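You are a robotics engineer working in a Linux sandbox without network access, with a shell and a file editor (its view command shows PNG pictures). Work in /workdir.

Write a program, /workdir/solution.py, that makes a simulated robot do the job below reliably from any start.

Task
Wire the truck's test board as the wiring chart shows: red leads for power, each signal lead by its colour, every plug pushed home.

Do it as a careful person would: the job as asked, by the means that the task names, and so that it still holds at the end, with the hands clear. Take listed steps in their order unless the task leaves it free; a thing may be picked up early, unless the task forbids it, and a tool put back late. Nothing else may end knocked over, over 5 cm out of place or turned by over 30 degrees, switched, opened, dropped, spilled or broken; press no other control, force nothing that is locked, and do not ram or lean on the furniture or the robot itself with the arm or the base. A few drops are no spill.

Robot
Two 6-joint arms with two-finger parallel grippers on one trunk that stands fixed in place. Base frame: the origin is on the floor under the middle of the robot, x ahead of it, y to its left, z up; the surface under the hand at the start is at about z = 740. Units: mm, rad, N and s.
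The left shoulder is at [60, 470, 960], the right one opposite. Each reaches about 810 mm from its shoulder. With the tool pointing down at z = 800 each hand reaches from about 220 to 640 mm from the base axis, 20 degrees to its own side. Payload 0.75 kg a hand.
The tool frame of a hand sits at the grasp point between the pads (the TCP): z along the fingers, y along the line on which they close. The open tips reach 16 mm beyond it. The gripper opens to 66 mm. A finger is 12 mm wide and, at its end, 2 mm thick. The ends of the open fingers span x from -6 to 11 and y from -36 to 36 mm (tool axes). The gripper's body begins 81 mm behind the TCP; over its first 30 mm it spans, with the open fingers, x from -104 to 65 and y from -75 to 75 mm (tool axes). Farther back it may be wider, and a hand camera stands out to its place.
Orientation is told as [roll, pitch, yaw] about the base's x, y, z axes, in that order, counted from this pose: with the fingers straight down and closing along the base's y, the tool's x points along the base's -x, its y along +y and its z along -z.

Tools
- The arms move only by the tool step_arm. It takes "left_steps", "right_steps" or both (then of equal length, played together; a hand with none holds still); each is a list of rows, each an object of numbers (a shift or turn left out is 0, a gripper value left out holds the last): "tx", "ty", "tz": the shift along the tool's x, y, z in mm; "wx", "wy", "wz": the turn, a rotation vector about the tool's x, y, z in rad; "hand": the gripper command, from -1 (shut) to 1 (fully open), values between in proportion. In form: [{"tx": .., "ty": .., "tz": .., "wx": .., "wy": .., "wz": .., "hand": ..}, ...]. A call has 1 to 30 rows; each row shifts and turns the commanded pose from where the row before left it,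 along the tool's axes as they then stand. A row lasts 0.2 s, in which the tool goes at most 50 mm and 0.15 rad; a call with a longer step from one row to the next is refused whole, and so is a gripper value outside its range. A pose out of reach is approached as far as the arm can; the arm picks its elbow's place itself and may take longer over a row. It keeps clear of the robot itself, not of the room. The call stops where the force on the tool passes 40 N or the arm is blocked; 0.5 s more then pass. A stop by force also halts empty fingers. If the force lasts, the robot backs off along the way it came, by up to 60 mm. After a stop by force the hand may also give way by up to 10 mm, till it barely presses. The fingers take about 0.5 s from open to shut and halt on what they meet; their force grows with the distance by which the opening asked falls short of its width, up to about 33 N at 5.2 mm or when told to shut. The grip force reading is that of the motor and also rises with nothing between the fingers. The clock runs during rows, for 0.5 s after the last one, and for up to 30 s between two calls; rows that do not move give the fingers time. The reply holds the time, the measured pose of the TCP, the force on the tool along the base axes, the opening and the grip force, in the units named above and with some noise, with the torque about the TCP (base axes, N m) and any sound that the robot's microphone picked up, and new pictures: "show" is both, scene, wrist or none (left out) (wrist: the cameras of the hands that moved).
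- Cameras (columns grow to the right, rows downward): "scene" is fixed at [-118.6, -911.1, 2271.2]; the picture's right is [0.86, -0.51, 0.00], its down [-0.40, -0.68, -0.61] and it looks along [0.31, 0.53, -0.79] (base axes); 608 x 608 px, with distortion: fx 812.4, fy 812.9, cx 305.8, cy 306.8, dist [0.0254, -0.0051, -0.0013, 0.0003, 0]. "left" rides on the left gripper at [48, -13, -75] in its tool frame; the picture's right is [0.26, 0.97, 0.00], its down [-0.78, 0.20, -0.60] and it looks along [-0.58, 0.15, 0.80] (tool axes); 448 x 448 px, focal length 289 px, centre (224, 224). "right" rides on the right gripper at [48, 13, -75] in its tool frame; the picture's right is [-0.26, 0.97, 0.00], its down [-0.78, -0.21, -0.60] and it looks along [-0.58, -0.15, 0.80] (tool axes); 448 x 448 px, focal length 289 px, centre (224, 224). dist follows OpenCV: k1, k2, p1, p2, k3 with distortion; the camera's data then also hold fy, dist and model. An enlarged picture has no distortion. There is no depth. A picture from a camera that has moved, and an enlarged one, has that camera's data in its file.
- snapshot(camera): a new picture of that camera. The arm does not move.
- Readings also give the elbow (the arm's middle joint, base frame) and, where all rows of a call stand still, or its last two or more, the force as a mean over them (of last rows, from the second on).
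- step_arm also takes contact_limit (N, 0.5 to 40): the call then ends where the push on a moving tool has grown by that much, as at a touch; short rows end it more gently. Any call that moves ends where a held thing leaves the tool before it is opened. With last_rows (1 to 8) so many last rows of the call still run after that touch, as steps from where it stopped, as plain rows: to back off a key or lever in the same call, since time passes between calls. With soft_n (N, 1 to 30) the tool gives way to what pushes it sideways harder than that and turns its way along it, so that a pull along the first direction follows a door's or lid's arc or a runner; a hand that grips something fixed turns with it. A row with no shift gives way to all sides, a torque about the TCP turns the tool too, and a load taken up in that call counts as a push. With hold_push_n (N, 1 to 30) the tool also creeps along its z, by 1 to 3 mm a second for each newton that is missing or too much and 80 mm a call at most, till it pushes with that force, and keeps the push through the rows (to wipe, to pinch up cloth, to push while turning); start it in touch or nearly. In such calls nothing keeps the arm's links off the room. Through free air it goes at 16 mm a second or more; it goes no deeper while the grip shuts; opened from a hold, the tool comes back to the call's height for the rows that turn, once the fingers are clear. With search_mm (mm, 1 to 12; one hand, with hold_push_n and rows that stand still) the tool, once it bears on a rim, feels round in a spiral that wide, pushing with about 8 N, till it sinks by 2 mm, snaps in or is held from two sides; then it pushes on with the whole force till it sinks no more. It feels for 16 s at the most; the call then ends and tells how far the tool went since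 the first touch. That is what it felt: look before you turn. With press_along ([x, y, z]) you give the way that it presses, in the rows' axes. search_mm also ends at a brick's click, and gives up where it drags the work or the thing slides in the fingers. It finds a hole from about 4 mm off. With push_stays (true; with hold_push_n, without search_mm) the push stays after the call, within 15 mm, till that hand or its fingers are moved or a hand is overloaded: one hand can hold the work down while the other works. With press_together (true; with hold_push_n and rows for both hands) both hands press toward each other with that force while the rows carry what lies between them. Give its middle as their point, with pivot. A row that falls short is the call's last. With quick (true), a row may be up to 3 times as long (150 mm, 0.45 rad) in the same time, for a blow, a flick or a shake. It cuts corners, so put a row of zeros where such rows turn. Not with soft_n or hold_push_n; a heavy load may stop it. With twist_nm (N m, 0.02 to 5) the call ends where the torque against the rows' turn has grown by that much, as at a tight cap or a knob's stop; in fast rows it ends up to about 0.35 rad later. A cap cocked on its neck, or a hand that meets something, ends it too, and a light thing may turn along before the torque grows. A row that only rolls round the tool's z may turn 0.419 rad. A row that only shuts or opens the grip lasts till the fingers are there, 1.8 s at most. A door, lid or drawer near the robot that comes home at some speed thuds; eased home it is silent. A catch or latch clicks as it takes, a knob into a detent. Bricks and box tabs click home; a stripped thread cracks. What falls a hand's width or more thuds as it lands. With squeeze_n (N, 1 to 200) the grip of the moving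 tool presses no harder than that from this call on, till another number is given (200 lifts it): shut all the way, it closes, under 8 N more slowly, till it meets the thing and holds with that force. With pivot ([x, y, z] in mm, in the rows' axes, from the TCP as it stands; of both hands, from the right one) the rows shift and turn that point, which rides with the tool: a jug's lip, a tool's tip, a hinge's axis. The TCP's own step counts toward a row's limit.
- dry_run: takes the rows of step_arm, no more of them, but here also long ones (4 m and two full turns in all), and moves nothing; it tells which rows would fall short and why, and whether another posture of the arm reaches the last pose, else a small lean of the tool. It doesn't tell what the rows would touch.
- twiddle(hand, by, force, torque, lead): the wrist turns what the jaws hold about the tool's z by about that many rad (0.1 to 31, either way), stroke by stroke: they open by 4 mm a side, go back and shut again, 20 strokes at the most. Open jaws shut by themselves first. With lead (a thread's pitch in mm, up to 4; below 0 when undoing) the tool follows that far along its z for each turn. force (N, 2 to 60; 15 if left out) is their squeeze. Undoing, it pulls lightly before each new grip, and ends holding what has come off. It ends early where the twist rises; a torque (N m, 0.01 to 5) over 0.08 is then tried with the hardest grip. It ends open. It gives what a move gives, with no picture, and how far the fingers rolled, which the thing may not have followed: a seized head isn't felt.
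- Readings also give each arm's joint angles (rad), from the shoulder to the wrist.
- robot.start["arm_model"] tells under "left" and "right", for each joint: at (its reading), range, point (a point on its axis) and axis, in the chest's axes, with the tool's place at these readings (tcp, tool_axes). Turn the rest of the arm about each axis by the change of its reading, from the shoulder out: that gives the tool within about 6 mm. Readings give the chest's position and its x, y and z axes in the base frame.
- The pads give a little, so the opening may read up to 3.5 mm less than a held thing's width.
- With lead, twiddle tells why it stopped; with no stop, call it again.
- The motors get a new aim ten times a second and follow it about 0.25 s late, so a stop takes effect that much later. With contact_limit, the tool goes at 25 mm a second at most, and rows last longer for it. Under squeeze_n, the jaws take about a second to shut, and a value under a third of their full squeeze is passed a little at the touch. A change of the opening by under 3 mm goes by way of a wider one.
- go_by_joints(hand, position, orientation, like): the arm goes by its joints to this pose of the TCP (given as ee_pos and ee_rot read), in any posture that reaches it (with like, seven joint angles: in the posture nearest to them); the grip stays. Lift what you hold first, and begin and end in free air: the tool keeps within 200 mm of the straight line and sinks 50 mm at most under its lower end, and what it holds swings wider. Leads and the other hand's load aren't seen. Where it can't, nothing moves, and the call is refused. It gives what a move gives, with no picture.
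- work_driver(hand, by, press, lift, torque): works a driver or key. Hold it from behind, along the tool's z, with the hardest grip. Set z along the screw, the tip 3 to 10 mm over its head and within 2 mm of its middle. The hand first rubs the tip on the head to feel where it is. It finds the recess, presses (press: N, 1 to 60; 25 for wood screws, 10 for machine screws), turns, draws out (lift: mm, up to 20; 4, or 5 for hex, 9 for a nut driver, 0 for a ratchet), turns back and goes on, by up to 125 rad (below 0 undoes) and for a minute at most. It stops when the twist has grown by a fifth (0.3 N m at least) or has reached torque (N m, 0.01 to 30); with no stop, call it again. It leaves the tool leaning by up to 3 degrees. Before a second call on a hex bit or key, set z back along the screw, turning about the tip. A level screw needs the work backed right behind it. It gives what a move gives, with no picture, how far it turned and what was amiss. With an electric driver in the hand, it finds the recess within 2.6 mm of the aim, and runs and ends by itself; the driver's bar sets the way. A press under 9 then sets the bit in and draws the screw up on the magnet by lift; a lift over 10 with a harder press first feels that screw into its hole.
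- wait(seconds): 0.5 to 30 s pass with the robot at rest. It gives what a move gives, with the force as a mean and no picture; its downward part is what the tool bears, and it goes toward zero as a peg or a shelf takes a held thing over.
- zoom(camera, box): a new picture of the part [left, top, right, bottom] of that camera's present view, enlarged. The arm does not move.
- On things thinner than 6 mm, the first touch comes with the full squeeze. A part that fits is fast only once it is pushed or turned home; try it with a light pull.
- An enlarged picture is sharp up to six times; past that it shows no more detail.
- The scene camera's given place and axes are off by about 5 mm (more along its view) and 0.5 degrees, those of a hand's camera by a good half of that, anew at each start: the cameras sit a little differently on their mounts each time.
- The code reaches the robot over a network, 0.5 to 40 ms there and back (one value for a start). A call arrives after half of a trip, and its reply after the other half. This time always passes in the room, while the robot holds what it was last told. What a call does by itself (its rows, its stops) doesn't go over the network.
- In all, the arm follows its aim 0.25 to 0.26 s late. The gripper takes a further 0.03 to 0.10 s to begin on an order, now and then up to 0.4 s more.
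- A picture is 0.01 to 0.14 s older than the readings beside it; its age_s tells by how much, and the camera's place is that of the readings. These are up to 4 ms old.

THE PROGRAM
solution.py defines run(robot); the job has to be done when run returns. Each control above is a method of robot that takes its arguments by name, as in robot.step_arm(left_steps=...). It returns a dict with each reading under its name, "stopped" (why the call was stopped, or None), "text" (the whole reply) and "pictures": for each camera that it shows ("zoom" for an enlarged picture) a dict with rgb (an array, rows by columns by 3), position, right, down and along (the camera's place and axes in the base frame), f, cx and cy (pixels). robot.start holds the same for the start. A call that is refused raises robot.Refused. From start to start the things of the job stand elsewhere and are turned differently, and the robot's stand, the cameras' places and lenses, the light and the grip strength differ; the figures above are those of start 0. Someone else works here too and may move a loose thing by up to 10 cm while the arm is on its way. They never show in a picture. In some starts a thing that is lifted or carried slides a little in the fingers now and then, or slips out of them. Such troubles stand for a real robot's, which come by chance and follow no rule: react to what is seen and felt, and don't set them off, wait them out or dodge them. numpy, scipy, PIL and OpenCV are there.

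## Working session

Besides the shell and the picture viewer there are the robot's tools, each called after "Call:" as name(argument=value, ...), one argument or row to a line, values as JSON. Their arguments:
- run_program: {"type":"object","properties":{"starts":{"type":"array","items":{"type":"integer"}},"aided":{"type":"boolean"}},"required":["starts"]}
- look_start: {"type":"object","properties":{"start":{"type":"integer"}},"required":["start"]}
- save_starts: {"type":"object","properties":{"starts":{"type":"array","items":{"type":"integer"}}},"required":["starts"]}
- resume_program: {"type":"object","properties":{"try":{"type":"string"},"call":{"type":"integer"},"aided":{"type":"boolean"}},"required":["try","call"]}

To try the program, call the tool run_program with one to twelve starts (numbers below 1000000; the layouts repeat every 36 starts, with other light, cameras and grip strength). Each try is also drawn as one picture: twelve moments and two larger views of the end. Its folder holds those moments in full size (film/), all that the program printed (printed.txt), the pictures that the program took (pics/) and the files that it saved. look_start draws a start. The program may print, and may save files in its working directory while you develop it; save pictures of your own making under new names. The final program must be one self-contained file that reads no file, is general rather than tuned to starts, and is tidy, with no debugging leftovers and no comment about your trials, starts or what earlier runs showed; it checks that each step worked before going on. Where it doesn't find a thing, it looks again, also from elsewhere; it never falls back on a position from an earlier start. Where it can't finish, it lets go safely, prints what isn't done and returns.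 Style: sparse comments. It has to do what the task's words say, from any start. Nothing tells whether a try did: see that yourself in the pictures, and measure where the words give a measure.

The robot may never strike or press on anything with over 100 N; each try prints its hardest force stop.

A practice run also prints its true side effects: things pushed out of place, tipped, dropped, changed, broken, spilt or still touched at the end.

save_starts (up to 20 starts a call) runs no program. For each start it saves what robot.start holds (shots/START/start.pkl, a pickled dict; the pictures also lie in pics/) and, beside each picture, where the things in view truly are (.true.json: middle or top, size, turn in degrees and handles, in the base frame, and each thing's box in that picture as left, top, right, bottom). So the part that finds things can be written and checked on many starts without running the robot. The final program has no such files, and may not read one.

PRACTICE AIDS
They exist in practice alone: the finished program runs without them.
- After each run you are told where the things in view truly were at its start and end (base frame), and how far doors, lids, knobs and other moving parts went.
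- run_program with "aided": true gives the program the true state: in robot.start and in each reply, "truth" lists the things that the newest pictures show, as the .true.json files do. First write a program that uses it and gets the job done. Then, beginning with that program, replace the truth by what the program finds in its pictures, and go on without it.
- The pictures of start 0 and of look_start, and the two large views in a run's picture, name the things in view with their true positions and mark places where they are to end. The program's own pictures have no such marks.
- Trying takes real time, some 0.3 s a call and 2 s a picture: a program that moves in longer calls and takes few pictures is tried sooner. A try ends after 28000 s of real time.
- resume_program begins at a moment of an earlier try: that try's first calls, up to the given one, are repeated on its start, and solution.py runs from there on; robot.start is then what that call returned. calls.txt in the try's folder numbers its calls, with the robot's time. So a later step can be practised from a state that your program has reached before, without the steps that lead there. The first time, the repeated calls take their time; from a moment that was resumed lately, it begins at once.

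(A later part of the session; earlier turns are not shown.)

```bash
cd /workdir && cat dev/build.sh && wc -l dev/p*.py dev/dbg.py && cat dev/p1_core.py
```

```text
#!/bin/bash
cd /workdir
if [ "$1" = final ]; then cat dev/p1_core.py dev/p1b_arm.py dev/p2_plugs.py dev/p3_task.py | grep -v '#D$' > solution.py
else cat dev/p1_core.py dev/p1b_arm.py dev/p2_plugs.py dev/p3_task.py dev/dbg.py $@ > solution.py; fi
python3 -m py_compile solution.py && wc -l solution.py
  427 dev/p1_core.py
  196 dev/p1b_arm.py
  244 dev/p2_plugs.py
  475 dev/p3_task.py
   30 dev/dbg.py
 1372 total
"""Wires the test board: finds each lead with the hand cameras, plugs in both ends and checks them.

All places are in the board's frame (mm): the origin is the middle of the row of sockets,
x goes into the board, y to the left and z up.
"""
import collections
import functools
import itertools

import cv2
import numpy as np
from scipy.ndimage import gaussian_filter1d
from scipy.spatial.transform import Rotation

PITCH = 42.0
TABLE = -32.0
TOP = 22.0
HOUSINGS = [(0, 0, (190, 85, 30)), (1, 1, (88, 92, 102)), (2, 2, (175, 175, 168)), (3, 6, (28, 88, 55)),
            (7, 7, (115, 117, 125)), (8, 10, (35, 70, 150)), (11, 11, (100, 42, 130)), (12, 16, (42, 43, 46)),
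            (17, 17, (52, 58, 75)), (18, 18, (112, 142, 152)), (19, 19, (150, 38, 40))]
POWER_SOCKETS = 10

SIZE = 448
FOCAL = 288.6
DOWN = np.diag([-1.0, 1.0, -1.0])
TIPS = np.array([3.3, 0.0, 16.0])
OPENING = 66.0
JOINTS = [0, 1, 3, 4, 5, 6]
STIFFNESS = np.array([75.0, 185.0, 150.0, 25.0, 100.0, 10.0])
X, Y, Z = np.eye(3)


# ---------------------------------------------------------------- geometry

def turn(vector):
    return cv2.Rodrigues(np.asarray(vector, float))[0]


def turn_of(R):
    return Rotation.from_matrix(R).as_rotvec()


def pose(R, p):
    M = np.eye(4)
    M[:3, :3], M[:3, 3] = R, p
    return M


def inverse(M):
    return pose(M[:3, :3].T, -M[:3, :3].T @ M[:3, 3])


def apply(M, points):
    return np.asarray(points, float) @ M[:3, :3].T + M[:3, 3]


def nudge(M, step):
    """Shifts a pose by step[:3] and turns it about its own origin by step[3:]."""
    return pose(turn(step[3:]) @ M[:3, :3], M[:3, 3] + step[:3])


def gap(A, B):
    """The step that takes pose B to pose A."""
    return np.r_[A[:3, 3] - B[:3, 3], turn_of(A[:3, :3] @ B[:3, :3].T)]


def shifted(M, by):
    return pose(M[:3, :3], M[:3, 3] + by)


def axes(*columns):
    u, _, v = np.linalg.svd(np.array(columns, float).T)
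    return u @ v


def unit(v):
    return v / np.maximum(np.linalg.norm(v, axis=-1, keepdims=True), 1e-9)


def wrap(angle):
    return (angle + np.pi) % (2 * np.pi) - np.pi


def heading_of(M):
    return np.arctan2(M[1, 0], M[0, 0])


def hand_at(point, yaw, lean):
    """The fingertips are at the point and point down, leaning by `lean` toward the heading `yaw`."""
    R = turn(Z * yaw) @ turn(-Y * lean) @ DOWN
    return pose(R, point - R @ TIPS)


def socket_y(k):
    return (9.5 - k) * PITCH


def sample(image, uv):
    flat = uv.reshape(-1, 2).astype(np.float32)
    count = len(flat)
    grid = np.resize(flat, (count // 1024 + 1, 1024, 2))
    values = cv2.remap(image, grid, None, cv2.INTER_LINEAR, borderValue=(np.nan,) * 3)
    return values.reshape((-1,) + image.shape[2:])[:count].reshape(uv.shape[:-1] + image.shape[2:])


class View:
    """A picture of a hand camera; `cam` is the camera's pose in the board's frame."""

    def __init__(self, picture, arm):
        self.rgb = np.asarray(picture['rgb'], np.float32)
        self.f = picture['f']
        self.centre = np.array([picture['cx'], picture['cy']]) - 0.5
        self.arm, self.width = arm, arm.width
        self.mount, self.cast, self.even = arm.mount, arm.cast, None
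        self.cam = arm.tool() @ arm.mount
        self.free = self.finger_mask() == 0

    def project(self, points, cam=None):
        cam = self.cam if cam is None else cam
        local = (points - cam[:3, 3]) @ cam[:3, :3]
        return local[..., :2] / np.maximum(local[..., 2:], 1.0) * self.f + self.centre

    def rays(self, uv):
        xy = (np.asarray(uv, float) - self.centre) / self.f
        return np.concatenate([xy, np.ones_like(xy[..., :1])], -1) @ self.cam[:3, :3].T

    def on_level(self, uv, z):
        ray = self.rays(uv)
        return self.cam[:3, 3] + ray * (z - self.cam[2, 3]) / np.minimum(ray[..., 2:], -1e-3)

    def motion(self, points, cam=None):
        """Pixels moved per mm that the points move, as 2 x 3 matrices."""
        cam = self.cam if cam is None else cam
        local = (points - cam[:3, 3]) @ cam[:3, :3]
        depth = np.maximum(local[:, 2, None, None], 1.0)
        return self.f / depth * (cam[:3, :2].T - local[:, :2, None] / depth * cam[:3, 2])

    def finger_mask(self, margin=0.5):
        mask = np.zeros((SIZE, SIZE), np.uint8)
        for side in (1, -1):
            for solid in FINGER:
                points = finger_points(solid, side, self.width)
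                hull = cv2.convexHull(np.round(self.project(points, self.mount) * 8).astype(np.int32))
                cv2.fillConvexPoly(mask, hull, 1, shift=3)
        reach = 2 * int(margin * self.f / 90 + 1) + 1
        return cv2.dilate(mask, cv2.getStructuringElement(cv2.MORPH_ELLIPSE, (reach, reach)))

    def masked(self, image):
        image = image.astype(np.float32)
        image[~self.free] = np.nan
        return image

    def balanced(self):
        """The picture with the table's grey at about one."""
        if self.even is None:
            rgb = self.rgb / self.cast
            grey = rgb.mean(2)[::4, ::4]
            self.even = rgb / np.float32(max(np.percentile(grey, 90), 60))
        return self.even

    def mixed(self, weights):
        return self.masked(self.balanced() @ np.float32(weights))


def strongest(response, offsets):
    """Place and height of each row's peak; the height is zero where there is none."""
    valid = np.isfinite(response).all(1)
    response = np.nan_to_num(response)
    peak = response.argmax(1)
    valid &= (peak > 0) & (peak < response.shape[1] - 1)
    peak = np.clip(peak, 1, response.shape[1] - 2)
    a, b, c = (response[np.arange(len(peak)), peak + k] for k in (-1, 0, 1))
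    place = offsets[peak] + 0.5 * (offsets[1] - offsets[0]) * (a - c) / np.minimum(a - 2 * b + c, -1e-6)
    return place, np.where(valid, b, 0.0)


def robust_fit(J, r, noise, prior_mean, prior_info):
    """Solves J x = r with a Gaussian prior, disregarding outliers."""
    x = np.zeros(J.shape[1])
    for scale in (4.0, 3.0, 2.0, 1.5, 1.5):
        weight = 1 / (1 + ((J @ x - r) / (scale * noise)) ** 2) / noise ** 2
        info = J.T @ (J * weight[:, None])
        x = np.linalg.solve(info + prior_info, J.T @ (weight * r) + prior_info @ prior_mean)
    return x, info, np.abs(J @ x - r) / noise


# ---------------------------------------------------------------- the fingers

# Blade and root of a finger: x from the tip's middle, depth from the gripping face, z.
FINGER = [np.array([[5, 0, 16], [-5, 0, 16], [5, 2, 16], [-5, 2, 16], [16.8, 5.4, -40], [16.5, 26.6, -40],
                    [-30, 7, -56], [-30, 33, -56]], float),
          np.array([[x, y, z] for y in (6, 40) for x, z in
                    ((17, -39), (23, -43), (28, -52), (28, -60), (-30, -56))], float)]


def finger_points(points, side, width):
    points = np.asarray(points, float)
    return np.stack([points[..., 0] + TIPS[0], side * (points[..., 1] + width / 2), points[..., 2]], -1)


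def find_mount(view):
    """Finds the camera's true place on the gripper from the outlines of the open fingers."""
    outline = [((4.9, 2, 16), (11, 15.2, -14)), ((4.9, 0, 16), (-4.9, 0, 16)), ((-4.9, 0, 16), (-15.3, 2.9, -14))]
    points, along, inside = [], [], []
    for side in (1, -1):
        for ends in outline:
            a, b = finger_points(ends, side, view.width)
            for s in np.linspace(0.1, 0.9, 10):
                points.append(a + s * (b - a))
                along.append(unit(b - a))
                inside.append(finger_points((0, 4, -5), side, view.width))
    points, along, inside = np.array(points), np.array(along), np.array(inside)
    bright = np.minimum(view.rgb.max(2), 130)
    mount = nominal = view.arm.nominal_mount
    zoom = view.f / FOCAL
    for reach in (28, 16, 8, 4, 3):
        uv, motion = view.project(points, mount), view.motion(points, mount)
        normal = unit(np.einsum('nij,nj->ni', motion, along))[:, ::-1] * [1, -1]
        normal *= np.sign(((uv - view.project(inside, mount)) * normal).sum(1))[:, None]
        offsets = np.arange(-reach * zoom, reach * zoom, 0.25)
        profile = sample(bright, uv[:, None] + normal[:, None] * offsets[:, None])
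        place, height = strongest(gaussian_filter1d(profile, 4, order=1, mode='nearest'), offsets)
        seen = height > 2
        J = -np.einsum('ni,nij->nj', normal, motion)[seen]
        step, _, misfit = robust_fit(J, place[seen], reach * zoom / 10, nominal[:3, 3] - mount[:3, 3], np.eye(3) / 9)
        mount = shifted(mount, step)
    return mount, np.sum(misfit < 2.5) / len(points)


# ---------------------------------------------------------------- the board

def board_edges():
    """Short pieces of the edges of labels and holes: middle, half length as a vector, bright side."""
    pieces = []

    def outline(middle, u, v, sign):
        for across, along in ((u, v), (-u, v), (v, u), (-v, u)):
            count = max(1, round(np.linalg.norm(along) / 3.5))
            for s in (np.arange(count) + 0.5) / count * 2 - 1:
                pieces.append((middle + across + s * along, 0.8 * along / count, sign * unit(across)))

    for first, last, colour in HOUSINGS:
        if min(colour) < 150:
            middle = (socket_y(first) + socket_y(last)) / 2
            outline(np.array([15.27, middle, 22.25]), 7.15 * X, (16.58 + (last - first) * PITCH / 2) * Y, -1)
        for k in range(first, last + 1):
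            hole = socket_y(k) * Y
            if min(colour) < 150:
                outline(hole + 15.15 * Z, 4.06 * Z, 16.58 * Y, -1)
            if k < POWER_SOCKETS:
                outline(hole, 3.21 * Z, 6.56 * Y, 1)
            else:
                for angle in np.arange(6) * np.pi / 3:
                    out = np.cos(angle) * Z + np.sin(angle) * Y
                    pieces.append((hole + 2.12 * out, 0.4 * np.cross(X, out), out))
    return [np.array(column) for column in zip(*pieces)]


def board_colours():
    points, colours = [], []
    for first, last, colour in HOUSINGS:
        for y in np.arange(socket_y(last) - 14, socket_y(first) + 15, 7.0):
            for z in (-11, -5, 5, 15):
                points.append((0, y, z))
                colours.append((150, 150, 150) if z > 11 else colour)
            for x in (2, 12, 19, 27):
                points.append((x, y, TOP))
                colours.append((185, 185, 185) if 8 < x < 22 else colour)
            points += [(1, y, -25), (-12, y, TABLE)]
            colours += [(115, 92, 58), (140, 140, 136)]
    return np.array(points, float), np.array(colours, np.float32)


EDGE_AT, EDGE_HALF, EDGE_BRIGHT = board_edges()
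PAINT_AT, PAINT = board_colours()


def best_of(score, cov, first, rounds, rng):
    """Random search for the best step within a Gaussian spread; returns the step and its score."""
    root = np.linalg.cholesky(cov)
    tries = rng.normal(size=(first, len(cov)))
    tries[0] = 0
    values = np.zeros(0)
    for k in range(rounds + 1):
        fresh = tries[len(values):]
        values = np.r_[values, score(fresh @ root.T) - 0.004 * (fresh ** 2).sum(1)]
        order = np.argsort(-values)[:12]
        tries, values = tries[order], values[order]
        if k < rounds:
            spread = 0.35 * 0.7 ** k * rng.uniform(0.2, 1.5, (600, 1))
            tries = np.vstack([tries, np.repeat(tries, 50, 0) + spread * rng.normal(size=(600, len(cov)))])
    return root @ tries[0], values[0]


def match_colours(view, cov):
    """Rough camera pose from the row of coloured housings."""
    scale = view.f / np.linalg.norm(view.cam[[0, 2], 3])
    image = view.masked(cv2.GaussianBlur(view.rgb, (0, 0), 2.5 * scale))
    near = np.abs(PAINT_AT[:, 1] - view.cam[1, 3]) < 1.1 * np.linalg.norm(view.cam[[0, 2], 3]) + 60
    points, paint = (PAINT_AT[near] - view.cam[:3, 3]).astype(np.float32), PAINT[near]

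    def score(steps):
        out = []
        for part in np.array_split(steps, len(steps) // 500 + 1):
            R = (Rotation.from_rotvec(part[:, 3:]).as_matrix() @ view.cam[:3, :3]).astype(np.float32)
            local = (points - part[:, None, :3].astype(np.float32)) @ R
            seen = sample(image, local[..., :2] / np.maximum(local[..., 2:], 1) * view.f + view.centre)
            valid = np.isfinite(seen[..., 0]).astype(np.float32)
            seen = np.nan_to_num(seen)
            count = valid.sum(1)[:, None] + 1e-3
            mean_seen, mean_paint = np.ones(len(points), np.float32) @ seen / count, valid @ paint / count
            flat = seen.reshape(len(part), -1)
            both = flat @ paint.ravel() - (count * mean_seen * mean_paint).sum(1)
            own = np.einsum('ij,ij->i', flat, flat) - (count * mean_seen ** 2).sum(1)
            model = valid @ (paint ** 2).sum(1) - (count * mean_paint ** 2).sum(1)
            out.append(both / np.sqrt(np.abs(own * model) + 1) * (count / (count + 25))[:, 0])
        return np.concatenate(out)

    wide = np.sqrt(np.trace(cov[:3, :3])) > 30
    step, value = best_of(score, cov, 20000 if wide else 2000, 8, np.random.default_rng(0))
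    return nudge(view.cam, step), value


def edge_responses(view, grey, cam, reach):
    uv = view.project(EDGE_AT, cam)
    chosen = np.flatnonzero(((uv > 2) & (uv < SIZE - 3)).all(1))
    at, half, bright = EDGE_AT[chosen], EDGE_HALF[chosen], EDGE_BRIGHT[chosen]
    motion = view.motion(at, cam)
    normal = unit(np.einsum('nij,nj->ni', motion, half))[:, ::-1] * [1, -1]
    pull = np.einsum('ni,nij->nj', normal, motion)
    scale = (pull * bright).sum(1)
    pull /= scale[:, None]
    offsets = np.arange(-reach - 0.5, reach + 0.51, 0.1)
    spots = (at[:, None, None] + half[:, None, None] * np.linspace(-1, 1, 5)[:, None, None]
             + bright[:, None, None] * offsets[:, None])
    profile = sample(grey, view.project(spots, cam)).mean(1)
    response = gaussian_filter1d(profile, 2.0, axis=1, order=1, mode='nearest')[:, 5:-5] * 10
    response[np.abs(scale) < 0.5] = np.nan
    J = -np.hstack([pull, np.cross(at - cam[:3, 3], pull)])
    return response, offsets[5:-5], J, np.abs(scale)


def match_edges(view, start, cov):
    """Camera pose from the board's edges: the pose, its information matrix and the share that fits."""
    grey = view.masked(view.rgb.mean(2))
    response, offsets, J, scale = edge_responses(view, grey, start, 6.0)
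    usable = np.isfinite(response[:, len(offsets) // 2])
    if usable.sum() < 12:
        return view.cam, np.zeros((6, 6)), 0.0
    votes = gaussian_filter1d(np.clip(np.nan_to_num(response[usable]) / 50, 0, 1), 3.0, axis=1)

    def score(steps):
        index = np.clip(np.round((steps @ J[usable].T - offsets[0]) * 10).astype(int), 0, len(offsets) - 1)
        return votes[np.arange(len(votes)), index].mean(1)

    limit = np.linalg.inv(np.linalg.inv(cov) + J[usable].T @ J[usable] / usable.sum() / 4.0 ** 2)
    cam = nudge(start, best_of(score, limit, 3000, 8, np.random.default_rng(0))[0])
    for reach in (1.2, 0.8, 0.6, 0.6):
        response, offsets, J, scale = edge_responses(view, grey, cam, reach)
        place, height = strongest(response, offsets)
        seen = height > 15
        noise = np.hypot(0.1, 0.25 / scale[seen]) * reach / 0.6
        step, info, misfit = robust_fit(J[seen], place[seen], noise, gap(view.cam, cam), np.linalg.inv(cov))
        cam = nudge(cam, step)
    good = np.sum(misfit < 1.5)
    return cam, info, good / (np.isfinite(response).all(1).sum() + 8)


class Calibration:
    """Kalman filter for the board's place (x, y, z, yaw) and the joints' reading errors of both arms."""

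    def __init__(self):
        self.state = np.r_[500.0, 0.0, 740.0 - TABLE, 0.0, np.zeros(12)]
        joints = [0.012, 0.015, 0.02, 0.05, 0.05, 0.05]
        self.cov = np.diag(np.r_[60.0, 50.0, 3.0, 0.08, joints, joints] ** 2)

    def board(self):
        return pose(turn(Z * self.state[3]), self.state[:3])

    def drift(self, part, travel):
        """Play and sag change with every move."""
        play = np.array([0.001, 0.001, 0.0015, 0.005, 0.004, 0.005])
        change = play ** 2 * (np.minimum(np.abs(travel) / 0.02, 1) ** 2 * 0.3 + 5 * np.abs(travel))
        self.cov[part, part] += np.diag(change + 1e-8)

    def sensitivity(self, view):
        arm, into = view.arm, inverse(self.board())[:3, :3]
        M, J = arm.forward(arm.q + self.state[arm.part])
        J[:3] += np.cross(J[3:].T, M[:3, :3] @ arm.mount[:3, 3]).T
        H = np.zeros((6, len(self.state)))
        H[:3, arm.part], H[3:, arm.part] = into @ J[:3], into @ J[3:]
        H[:3, :3] = -into
        H[:, 3] = -np.r_[np.cross(Z, view.cam[:3, 3]), Z]
        return H

    def sight(self, view):
        """Places the view by the board in it and learns from that; tells whether the board was found."""
        uv = view.project(EDGE_AT)
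        if ((uv > 0) & (uv < SIZE)).all(1).sum() < 20:
            return False
        H = self.sensitivity(view)
        floor = np.diag(np.r_[[0.1] * 3, [0.0007] * 3] ** 2)
        for doubt in (0.0, 0.03, 0.07):
            spread = self.cov.copy()
            spread[view.arm.part, view.arm.part] += np.diag(doubt * np.array([0.2, 0.2, 0.3, 1, 1, 1])) ** 2
            cov = H @ spread @ H.T + floor
            start = view.cam
            if np.sqrt(np.trace(cov[:3, :3])) > 9:
                start, likeness = match_colours(view, cov)
                if likeness < 0.4:
                    start = view.cam
            cam, info, view.share = match_edges(view, start, cov)
            if view.share > 0.45:
                break
        else:
            return False
        self.cov = spread
        weight = np.linalg.inv(cov)
        before = self.state.copy()
        for _ in range(3):
            miss = gap(cam, view.cam) + H @ (self.state - before)
            self.state = before + self.cov @ H.T @ weight @ miss
            view.cam = view.arm.tool() @ view.arm.mount
        known = weight - weight @ np.linalg.inv(weight + info / 3) @ weight
        self.cov = self.cov - self.cov @ H.T @ known @ H @ self.cov
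        view.cam = cam
        return True
```

```bash
cd /workdir && cat dev/p1b_arm.py dev/p2_plugs.py
```

```text
# ---------------------------------------------------------------- the arms

class Trail:
    """Learns how far each joint trails its aim: by a slowly changing sag, and by friction against its way."""

    def __init__(self):
        friction = np.array([2, 11, 6, 10, 3, 7]) * 1e-3
        self.noise = np.array([1.2, 1.5, 1.8, 4, 3, 3]) * 1e-3
        self.state = np.c_[np.zeros(6), friction]
        self.cov = np.array([np.diag([2 * n, 1.5 * n]) ** 2 for n in self.noise])

    def lead(self, way):
        return self.state[:, 0] + way * self.state[:, 1]

    def wander(self, travel):
        self.cov[:, 0, 0] += self.noise ** 2 * min(0.1 + 6 * travel, 4)

    def learn(self, lag, way):
        for j in np.flatnonzero(way):
            h = np.array([1, way[j]])
            gain = self.cov[j] @ h / (h @ self.cov[j] @ h + self.noise[j] ** 2)
            self.state[j] += gain * np.clip(lag[j] - h @ self.state[j], -5 * self.noise[j], 5 * self.noise[j])
            self.cov[j] -= np.outer(gain, h @ self.cov[j])


class Arm:
    def __init__(self, robot, name, calibration):
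        self.robot, self.name, self.calibration = robot, name, calibration
        self.side = s = 1 if name == 'left' else -1
        self.part = slice(4, 10) if name == 'left' else slice(10, 16)
        model = robot.start['arm_model'][name]
        points, self.q = np.array(model['point']), np.array(model['at'])[JOINTS]
        self.shoulder = points[1] + np.round(robot.start['chest position'])
        links = np.diff([points[1], points[3], points[5], model['tcp']], axis=0)
        self.upper, self.fore, self.hand = np.linalg.norm(links, axis=1)
        self.crank = np.arccos(links[0, 2] / self.upper) - self.q[1]
        self.nominal_mount = pose(axes((0.2561 * s, 0.9666, 0), (-0.7756, 0.2055 * s, -0.5968),
                                       (-0.5769, 0.1529 * s, 0.8024)), (48.3, -12.8 * s, -74.6))
        self.mount, self.cast = self.nominal_mount, np.ones(3, np.float32)
        self.take(robot.start)
        self.aim, self.way, self.trail, self.heard = self.q, np.zeros(6), Trail(), ''

    def forward(self, q):
        """The tool's pose in the base frame and its Jacobian."""
        up = -self.side * Z
        base = turn(up * q[0])
        elbow = self.shoulder + self.upper * base @ turn(Y * (q[1] + self.crank)) @ Z
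        forearm = base @ turn(Y * (q[1] + q[2])) @ turn(up * q[3])
        wrist = elbow + self.fore * forearm[:, 2]
        R = forearm @ turn(Y * q[4]) @ turn(up * q[5])
        tcp = wrist + self.hand * R[:, 2]
        hinges = np.array([up, base[:, 1], base[:, 1], forearm @ up, forearm[:, 1], R @ up])
        levers = tcp - np.array([self.shoulder, self.shoulder, elbow, wrist, wrist, wrist])
        return pose(R, tcp), np.vstack([np.cross(hinges, levers).T, hinges.T])

    def joints_for(self, target):
        """The joint readings at which the tool truly stands at `target`, or as near as the arm stretches."""
        M = self.calibration.board() @ target
        x, y, z = M[:3, 3] - self.hand * M[:3, 2] - self.shoulder
        a, b = self.upper, self.fore
        bend = np.arccos(np.clip((x * x + y * y + z * z - a * a - b * b) / (2 * a * b), -1, 1))
        tilt = np.arctan2(np.hypot(x, y), z) - np.arctan2(b * np.sin(bend), a + b * np.cos(bend))
        heading = np.arctan2(y, x)
        W = (turn(Z * heading) @ turn(Y * (tilt + bend))).T @ M[:3, :3]
        q = np.array([heading, tilt - self.crank, bend + self.crank, np.arctan2(W[1, 2], W[0, 2]),
                      np.arccos(np.clip(W[2, 2], -1, 1)), np.arctan2(W[2, 1], -W[2, 0])])
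        q[[0, 3, 5]] *= -self.side
        return q - self.calibration.state[self.part]

    def strain(self, target):
        """Zero where the arm is at ease; it grows toward full stretch, a straight wrist and the joints' ends."""
        q = self.joints_for(target)
        level = np.array([q[1], -q[2], abs(q[3]), -q[4], q[4], abs(q[5])])
        easy, limit = np.array([[1.0, -0.75, 1.4, -0.55, 1.9, 2.4], [1.17, -0.42, 2.6, -0.12, 2.12, 2.95]])
        excess = np.maximum((level - easy) / (limit - easy), 0)
        return 6 * np.sum(excess ** 2) if excess.max() < 1 else np.inf

    def tool(self):
        """The true pose of the tool in the board's frame."""
        return inverse(self.calibration.board()) @ self.forward(self.q + self.calibration.state[self.part])[0]

    def set_reading(self, M, q):
        here, J = self.forward(q)
        weight = np.r_[[0.012] * 3, [2.5] * 3]
        A = J * weight[:, None]
        q = q + np.linalg.solve(A.T @ A + np.eye(6) * 0.5, A.T @ (gap(M, here) * weight))
        self.calibration.drift(self.part, q - self.q)
        self.q = q

    def take(self, reply):
        def get(key):
            return np.array(reply[f'{self.name}_{key}'], float)

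        self.set_reading(pose(Rotation.from_euler('xyz', get('ee_rot')).as_matrix() @ DOWN, get('ee_pos')),
                         get('joint angles')[JOINTS])
        self.width, self.force = float(get('grip_width')), get('contact_force')

    def leg(self, start, end, speed, ease):
        """Joint angles, one set a row, that carry the tool along a straight line while the wrist turns evenly."""
        a, b = self.forward(start)[0], self.forward(end)[0]
        count = int(max(np.linalg.norm(gap(a, b)[:3]) / 20, np.abs(end - start).max() / 0.1)) + 1
        qs, poses, bend = [start], [a], np.zeros(6)
        for s in np.arange(1, count) / count:
            q = start + s * (end - start)
            for _ in range(2):
                M, J = self.forward(q + bend)
                A, miss = J[:3, :3], a[:3, 3] + s * (b - a)[:3, 3] - M[:3, 3]
                bend[:3] += np.linalg.solve(A.T @ A + 400 * np.eye(3), A.T @ miss)
            qs.append(q + bend)
            poses.append(M)
        qs, poses = np.array(qs + [end]), poses + [b]
        steps = np.array([gap(there, here) for here, there in zip(poses, poses[1:])])
        time = np.cumsum(np.max([np.linalg.norm(steps[:, :3], axis=1) / speed, np.linalg.norm(steps[:, 3:], axis=1)
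                                 / 0.125, np.abs(np.diff(qs, axis=0)).max(1) / 0.25], 0) + 1e-6)
        rows = np.cumsum([0.6] + [1] * max(int(np.ceil(time[-1] - 0.6 - sum(ease))), 0) + ease)
        return np.array([np.interp(rows / rows[-1] * time[-1], np.r_[0, time], column) for column in qs.T]).T

    def play(self, aims, opening=None, rest=0, **options):
        """Commands one set of joint angles a row; tells whether all rows ran."""
        rows, here = [], self.forward(self.aim)[0]
        for aim in aims:
            there = self.forward(aim)[0]
            step = gap(there, here)
            parts = int(max(np.linalg.norm(step[:3]) / 49.5, np.linalg.norm(step[3:]) / 0.148)) + 1
            for k in range(parts):
                R = turn(step[3:] * k / parts) @ here[:3, :3]
                values = np.r_[R.T @ step[:3], R.T @ step[3:]] / parts
                rows.append(dict(zip(('tx', 'ty', 'tz', 'wx', 'wy', 'wz'), values.tolist())))
            self.aim, here = aim, there
        rows += [{'tx': 0.0} for _ in range(rest)]
        if opening is not None:
            rows = rows or [{}]
            rows[0]['hand'] = 2 * min(opening, OPENING) / OPENING - 1
        for first in range(0, len(rows), 30):
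            reply = self.robot.step_arm(**{f'{self.name}_steps': rows[first:first + 30]}, **options)
            self.take(reply)
            self.heard += str(reply.get('heard', ''))
            if reply['stopped'] or any('out of reach' in key for key in reply):
                note('STOP', self.name, reply['stopped'], [k for k in reply if 'reach' in k], self.q, self.force)  #D
                self.aim = self.q
                return False
        return True

    def go(self, *targets, speed=44.0, exact=False, start=None, **options):
        """Moves through poses or joint angles, leading each joint by what it will trail."""
        qs, before = [self.q if start is None else start], self.q
        ease = [step / speed for step in (22, 11, 5, 3.5, 3, 2) if step < speed] if exact else [0.5, 0.2]
        for k, target in enumerate(targets):
            end = target if target.ndim == 1 else self.joints_for(target)
            qs.extend(self.leg(qs[-1], end, speed, ease if k == len(targets) - 1 else []))
        anchor, self.way, aims = qs[0].copy(), np.zeros(6), []
        for q in qs[1:]:
            moves = np.abs(q - anchor) > 6e-4
            self.way[moves], anchor[moves] = np.sign(q - anchor)[moves], q[moves]
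            aims.append(q + self.trail.lead(self.way))
        done = self.play(aims, **options)
        self.moves.append((exact and done, before, qs[-1], self.aim, self.q, self.way.copy(), self.trail.state.copy()))  #D
        self.trail.wander(np.abs(self.q - before).max())
        if done and exact:
            self.trail.learn(self.aim - self.q, self.way)
        return done

    def press(self, target, point, force):
        """Aims past the target, so that the soft joints give just this force at a point of the tool."""
        q = self.joints_for(target)
        M, J = self.forward(q)
        force = self.calibration.board()[:3, :3] @ force
        torques = J.T @ np.r_[force, np.cross(M[:3, :3] @ point, force)] / 1000
        aim = q + self.trail.lead(self.way) + torques / STIFFNESS
        return self.play([(self.aim + aim) / 2, aim])

    def relax(self, **options):
        """Takes the push off the joints."""
        return self.play([self.q + self.trail.lead(0)], **options)

    def grip(self, opening):
        return self.play([], opening)

    def look(self, box=None):
        if box is None:
            picture = self.robot.snapshot(camera=self.name)['pictures'][self.name]
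        else:
            picture = self.robot.zoom(camera=self.name, box=box)['pictures']['zoom']
        cam = pose(axes(picture['right'], picture['down'], picture['along']), picture['position'])
        self.set_reading(cam @ inverse(self.nominal_mount), self.q)
        return View(picture, self)

    def look_at(self, point, size):
        """An enlarged picture, `size` pixels of the whole view wide, around a point."""
        local = apply(inverse(self.tool() @ self.mount), point)
        size = int(np.clip(size, SIZE // 6 + 1, SIZE))
        corner = np.clip(local[:2] / max(local[2], 1.0) * FOCAL + SIZE / 2 - size / 2, 0, SIZE - size)
        left, top = (int(v) for v in corner)
        return self.look([left, top, left + size, top + size])


# ---------------------------------------------------------------- plugs

def ring(x, radius, count=12):
    angles = np.arange(count) * 2 * np.pi / count
    return np.c_[np.full(count, x), radius * np.cos(angles), radius * np.sin(angles)]


def block(back, front, y, z, bevel=0.4):
    corners = [(back, y - bevel, z - bevel), (back + bevel, y, z - bevel), (back + bevel, y - bevel, z),
               (front, y - bevel, z - bevel), (front - bevel, y, z - bevel), (front - bevel, y - bevel, z)]
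    return np.array([(a, b * s, c * t) for a, b, c in corners for s in (1, -1) for t in (1, -1)])


class Shape:
    """A plug in its own frame: the origin is the middle of the body and x points into the socket."""

    def __init__(self, body, nose, sleeve_radius, width, facets):
        self.shoulder, self.tip = body[:, 0].max(), nose[:, 0].max()
        self.tail, self.rest = -self.shoulder - 9, body[:, 2].max()
        sleeve = np.vstack([ring(-self.shoulder, sleeve_radius), ring(self.tail, sleeve_radius)])
        self.solids, self.width, self.facets = [body, nose, sleeve], width, facets


POWER = Shape(block(-10, 10, 7.87, 4.27), block(8, 18, 5.9, 2.8), 3.1, 16.0, 2)
SIGNAL = Shape(np.vstack([ring(-11, 5.1, 6), ring(-10.1, 6, 6), ring(10.1, 6, 6), ring(11, 5.1, 6)]),
               np.vstack([ring(11, 1.8), ring(23.3, 1.8), ring(24.5, 1.25), ring(25, 0.4)]), 2.7, 10.4, 6)

# For each colour: where it lies in the plane of hues, and the mix of channels in which it stands out.
HUES = {'yellow': (0.24, 0.71), 'red': (0.70, 0.37), 'orange': (0.48, 0.53), 'green': (-0.57, 0.06),
        'blue': (-0.25, -0.62), 'purple': (0.33, -0.41)}
DARK = (-0.33, -0.34, -0.33)
MIXES = {'yellow': (0, 1, -1), 'orange': (0.6, 0.2, -0.8), 'green': (-1.5, 2, -0.5), 'blue': (-0.7, -0.3, 1),
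         'purple': (0.8, -1.8, 1), 'black': DARK}


def shape_of(colour):
    return POWER if colour == 'yellow' else SIGNAL


def plug_outline(view, shape, M, spacing):
    """Points on a plug's outline (in its own frame), their outward normals in the picture and their parts."""
    flats = [view.project(apply(M, solid)) for solid in shape.solids]
    hulls = [cv2.convexHull(uv.astype(np.float32), returnPoints=False)[:, 0] for uv in flats]
    sides = [unit(uv[np.roll(hull, -1)] - uv[hull])[:, ::-1] * [1, -1] for uv, hull in zip(flats, hulls)]
    from_behind = apply(inverse(M), view.cam[:3, 3])[0] < -shape.shoulder
    points, normals, parts = [], [], []
    for k, (solid, uv, hull) in enumerate(zip(shape.solids, flats, hulls)):
        ends = np.roll(hull, -1)
        reach = np.r_[0, np.cumsum(np.linalg.norm(uv[ends] - uv[hull], axis=1))]
        along = np.arange(spacing / 2, reach[-1], spacing)
        edge = np.searchsorted(reach, along) - 1
        share = ((along - reach[edge]) / np.diff(reach)[edge])[:, None]
        at = solid[hull[edge]] * (1 - share) + solid[ends[edge]] * share
        here = view.project(apply(M, at))
        keep = at[:, 0] > shape.tail + 0.1
        for other in range(3):
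            if other != k and not (k == 2 and from_behind):
                outside = np.einsum('nij,ij->ni', here[:, None] - flats[other][hulls[other]], sides[other])
                keep &= outside.max(1) > 0.3 * spacing
        if k == 2:
            keep &= at[:, 0] < -shape.shoulder - 0.1
        if k != 1 or shape is POWER:
            points.append(at[keep])
            normals.append(sides[k][edge[keep]])
            parts.append(np.full(keep.sum(), k))
    return np.vstack(points), np.vstack(normals), np.concatenate(parts)


def fit_plug(view, colour, start, spread, reaches=(3.0, 2.0, 1.2, 0.7, 0.5), expected=None):
    """Fits a plug to its outline. `spread` is the doubt about `expected`, along and about its own axes.

    Returns the pose and the share of the outline in sight that fits.
    """
    shape, M = shape_of(colour), start
    expected = start if expected is None else expected
    frame = np.kron(np.eye(2), expected[:3, :3])
    prior = frame @ np.diag(1 / np.array(spread, float) ** 2) @ frame.T
    images = view.mixed(MIXES[colour]), view.mixed(DARK)
    scale = view.f / max(apply(inverse(view.cam), M[:3, 3])[2], 30.0)
    blur = max(0.8, 0.15 * scale)
    share = 0.0
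    for reach in reaches:
        points, normals, parts = plug_outline(view, shape, M, max(0.8 * scale, 1.5))
        if len(points) < 8:
            return M, 0.0
        points = apply(M, points)
        offsets = np.arange(-reach * scale - 2 * blur, reach * scale + 2 * blur, blur / 2)
        spots = view.project(points)[:, None] + normals[:, None] * offsets[:, None]
        profile = np.where(parts[:, None] == 2, sample(images[1], spots), sample(images[0], spots))
        response = -gaussian_filter1d(profile, 2, order=1, mode='nearest') * 5
        middle = np.isfinite(response[:, len(offsets) // 2])
        place, height = strongest(np.nan_to_num(response) * np.exp(-0.5 * (offsets / offsets[0]) ** 2), offsets)
        seen = middle & (height > 0.07)
        pull = np.einsum('ni,nij->nj', normals, view.motion(points))
        J = np.hstack([pull, np.cross(points - M[:3, 3], pull)])[seen]
        noise = np.hypot(0.3 * reach * scale, 0.3)
        step, _, misfit = robust_fit(J, place[seen], noise, gap(expected, M), prior)
        M = nudge(M, step)
        share = np.sum(misfit < 1.5) / (middle.sum() + 5)
    return M, share


def colour_maps(even):
    """How much each pixel of a white-balanced picture is of each lead's colour, from 0 to 1."""
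    r, g, b = np.moveaxis(even, -1, 0)
    top = np.maximum(even.max(-1), 0.25)
    u, v = (r - g) / top, ((r + g) / 2 - b) / top
    strength, hue = np.hypot(u, v), np.arctan2(v, u)
    maps = {}
    for name, (hue_u, hue_v) in HUES.items():
        width = 0.2 if name in ('yellow', 'orange', 'red') else 0.4
        near = np.clip(2 - 2 * np.abs(wrap(hue - np.arctan2(hue_v, hue_u))) / width / 1.2, 0, 1)
        maps[name] = near * np.clip((strength / np.hypot(hue_u, hue_v) - 0.35) / 0.3, 0, 1)
    maps['black'] = np.clip((0.55 - top) / 0.15, 0, 1) * np.clip((0.4 - strength) / 0.15, 0, 1)
    return maps


def patch(xs, ys, step):
    return np.array([(x, y, 0) for x in np.arange(xs[0], xs[1] + 0.1, step) for y in np.arange(ys[0], ys[1] + 0.1, step)])


class Chart:
    """The colour maps of views from one place, the sharpest last, laid flat at one point a millimetre."""

    def __init__(self, views, middle, half, level):
        xs = np.arange(middle[0] - half[0], min(middle[0] + half[0], 50))
        ys = np.arange(middle[1] - half[1], middle[1] + half[1])
        self.view, self.grid = views[0], np.stack(np.meshgrid(xs, ys, [level], indexing='ij'), -1)[:, :, 0]
        self.even = np.full(self.grid.shape, np.nan, np.float32)
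        for view in views:
            even = sample(view.masked(view.balanced()), view.project(self.grid))
            self.even = np.where(np.isfinite(even), even, self.even)
        self.seen = np.isfinite(self.even[..., 0])
        self.maps = colour_maps(np.nan_to_num(self.even, nan=1.0))

    def at(self, image, points):
        return sample(image, (points[..., :2] - self.grid[0, 0, :2])[..., ::-1])

    def shows(self, plug, margin):
        points = apply(plug, patch((-22 - margin, 18 + margin), (-8 - margin, 8 + margin), 4))
        return np.nan_to_num(self.at(self.seen.astype(np.float32), points)).min() > 0.5


def cable_of(colour):
    return 'red' if colour == 'yellow' else colour


def find_plugs(chart, colour):
    """The plugs of a colour that lie on the table, as (score, pose), the best first."""
    shape = shape_of(colour)
    own, dark = chart.maps[colour], chart.maps['black']
    cable = cv2.dilate(chart.maps[cable_of(colour)], np.ones((3, 3)))
    on_table = (np.abs(chart.grid[..., :2] - (-160, 0)) < (152, 500)).all(-1)
    spots = np.argwhere((cv2.blur(own, (9, 9)) > 0.5) & on_table)
    if not len(spots):
        return []
    spots = spots[np.unique(spots // 2, axis=0, return_index=True)[1]]
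    side, front, back = (6.5, 16, -9) if shape is POWER else (4, 10, -10)
    body = [(x, y * side) for x in np.linspace(back, min(front, 9), 7) for y in (-1, -0.4, 0.4, 1)]
    body += [(x, y) for x in np.arange(12, front + 1, 4) for y in (-4, 0, 4)]
    around = [(x, y * (side + 6)) for x in (-10, -5, 0, 5, 10) for y in (-1, 1)]
    around += [(x, y * side) for x in (back - 7, front + 7) for y in (-1.3, 1.3)]
    parts = [(own, body, 1.0), (own, around, -0.6), (dark, [(x, 0) for x in (-14, -16, -18)], 0.25),
             (cable, [(x, 0) for x in (-25, -28, -31, -34)], 0.3), (own, [(x, 0) for x in (27, 30, 33)], -0.1)]
    headings = np.arange(36) * np.pi / 18
    turns = np.array([turn(Z * heading)[:2, :2] for heading in headings])
    places, scores = chart.grid[tuple(spots.T)], 0
    for image, points, weight in parts:
        points = places[:, None, None, :2] + np.einsum('hij,nj->hni', turns, np.array(points, float))
        scores = scores + weight * np.nan_to_num(chart.at(image, points)).mean(2)
    best, found = scores.max(1), []
    while best.max() > 0.7:
        k = best.argmax()
        M = pose(turn(Z * headings[scores[k].argmax()]), places[k])
        found.append((best[k], M))
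        local = np.abs(apply(inverse(M), places) - (front + back) / 2 * X)
        best[(local[:, 0] < (front - back) / 2 + 8) & (local[:, 1] < side + 5)] = 0
    return found


# ---------------------------------------------------------------- cables

LEAD = 300.0
STRIDE = 4.0


def cable_end(chart, plug):
    """Where a power plug's cable leaves it and its heading there, as they appear on the chart."""
    points = apply(plug, [(POWER.tail, 0, 0), (POWER.tail - 10, 0, 0)])
    near, far = chart.view.on_level(chart.view.project(points), chart.grid[0, 0, 2])[:, :2]
    return np.r_[near, np.arctan2(*(far - near)[::-1])]


def follow_cable(chart, miss, start, ends):
    """The cost of the best smooth run of red, as long as a lead, from one cable end to each of the others."""
    bends = np.array([-0.34, -0.22, -0.12, -0.05, 0, 0.05, 0.12, 0.22, 0.34])
    place, heading, curve, cost = start[None, :2], start[2:], np.zeros(1), np.zeros(1)
    best = np.full(len(ends), np.inf)
    for length in np.arange(STRIDE, LEAD * 1.25, STRIDE):
        stiffness = 0.25 if length < 10 else 1.0
        cost = (cost[:, None] + stiffness * (10 * bends ** 2 + 25 * (bends - curve[:, None]) ** 2)).ravel()
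        curve, heading = np.tile(bends, len(place)), (heading[:, None] + bends).ravel()
        place = np.repeat(place, len(bends), 0) + STRIDE * np.c_[np.cos(heading), np.sin(heading)]
        cost += np.nan_to_num(chart.at(miss, place), nan=2.0)
        order = np.argsort(cost)[:4000]
        order = order[cost[order] < cost[order[0]] + 30]
        cells = np.c_[place[order] // 2, heading[order] // 0.16] @ [1e7, 1e3, 1]
        order = order[np.sort(np.unique(cells, return_index=True)[1])[:900]]
        place, heading, curve, cost = place[order], heading[order], curve[order], cost[order]
        if length > LEAD * 0.75:
            off = np.linalg.norm(place[:, None] - ends[:, :2], axis=2)
            kink = wrap(heading[:, None] - ends[:, 2] - np.pi)
            total = cost[:, None] * LEAD / length + (off / 3) ** 2 + (kink / 0.4) ** 2
            best = np.minimum(best, total.min(0) + ((length - LEAD) / 12) ** 2)
    return best


def cable_costs(chart, plugs):
    """For each two power plugs, how badly the picture bears out that one lead joins them."""
    red = cv2.GaussianBlur(chart.maps['red'], (0, 0), 1.0)
    covered = np.max([image for name, image in chart.maps.items() if name != 'red'], 0)
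    covered = np.maximum(cv2.dilate(covered, np.ones((3, 3))), ~chart.seen)
    miss = np.minimum(3.5 * (1 - np.minimum(red / 0.8, 1)), 3.5 - 2.2 * covered).astype(np.float32)
    ends = np.array([cable_end(chart, plug) for plug in plugs])
    costs = np.minimum([follow_cable(chart, miss, end, ends) for end in ends], 90)
    return 0.7 * np.minimum(costs, costs.T) + 0.3 * np.maximum(costs, costs.T)


def pairings(costs, left, single=40.0):
    """The cheapest way to pair up the numbers in `left`: its cost and its pairs."""
    @functools.cache
    def best(rest):
        if not rest:
            return 0.0, ()
        first, rest = rest[0], rest[1:]
        options = [(best(rest)[0] + single, best(rest)[1])]
        for k, other in enumerate(rest):
            cost, pairs = best(rest[:k] + rest[k + 1:])
            options.append((cost + costs[first, other], pairs + ((first, other),)))
        return min(options)

    return best(tuple(left))
```

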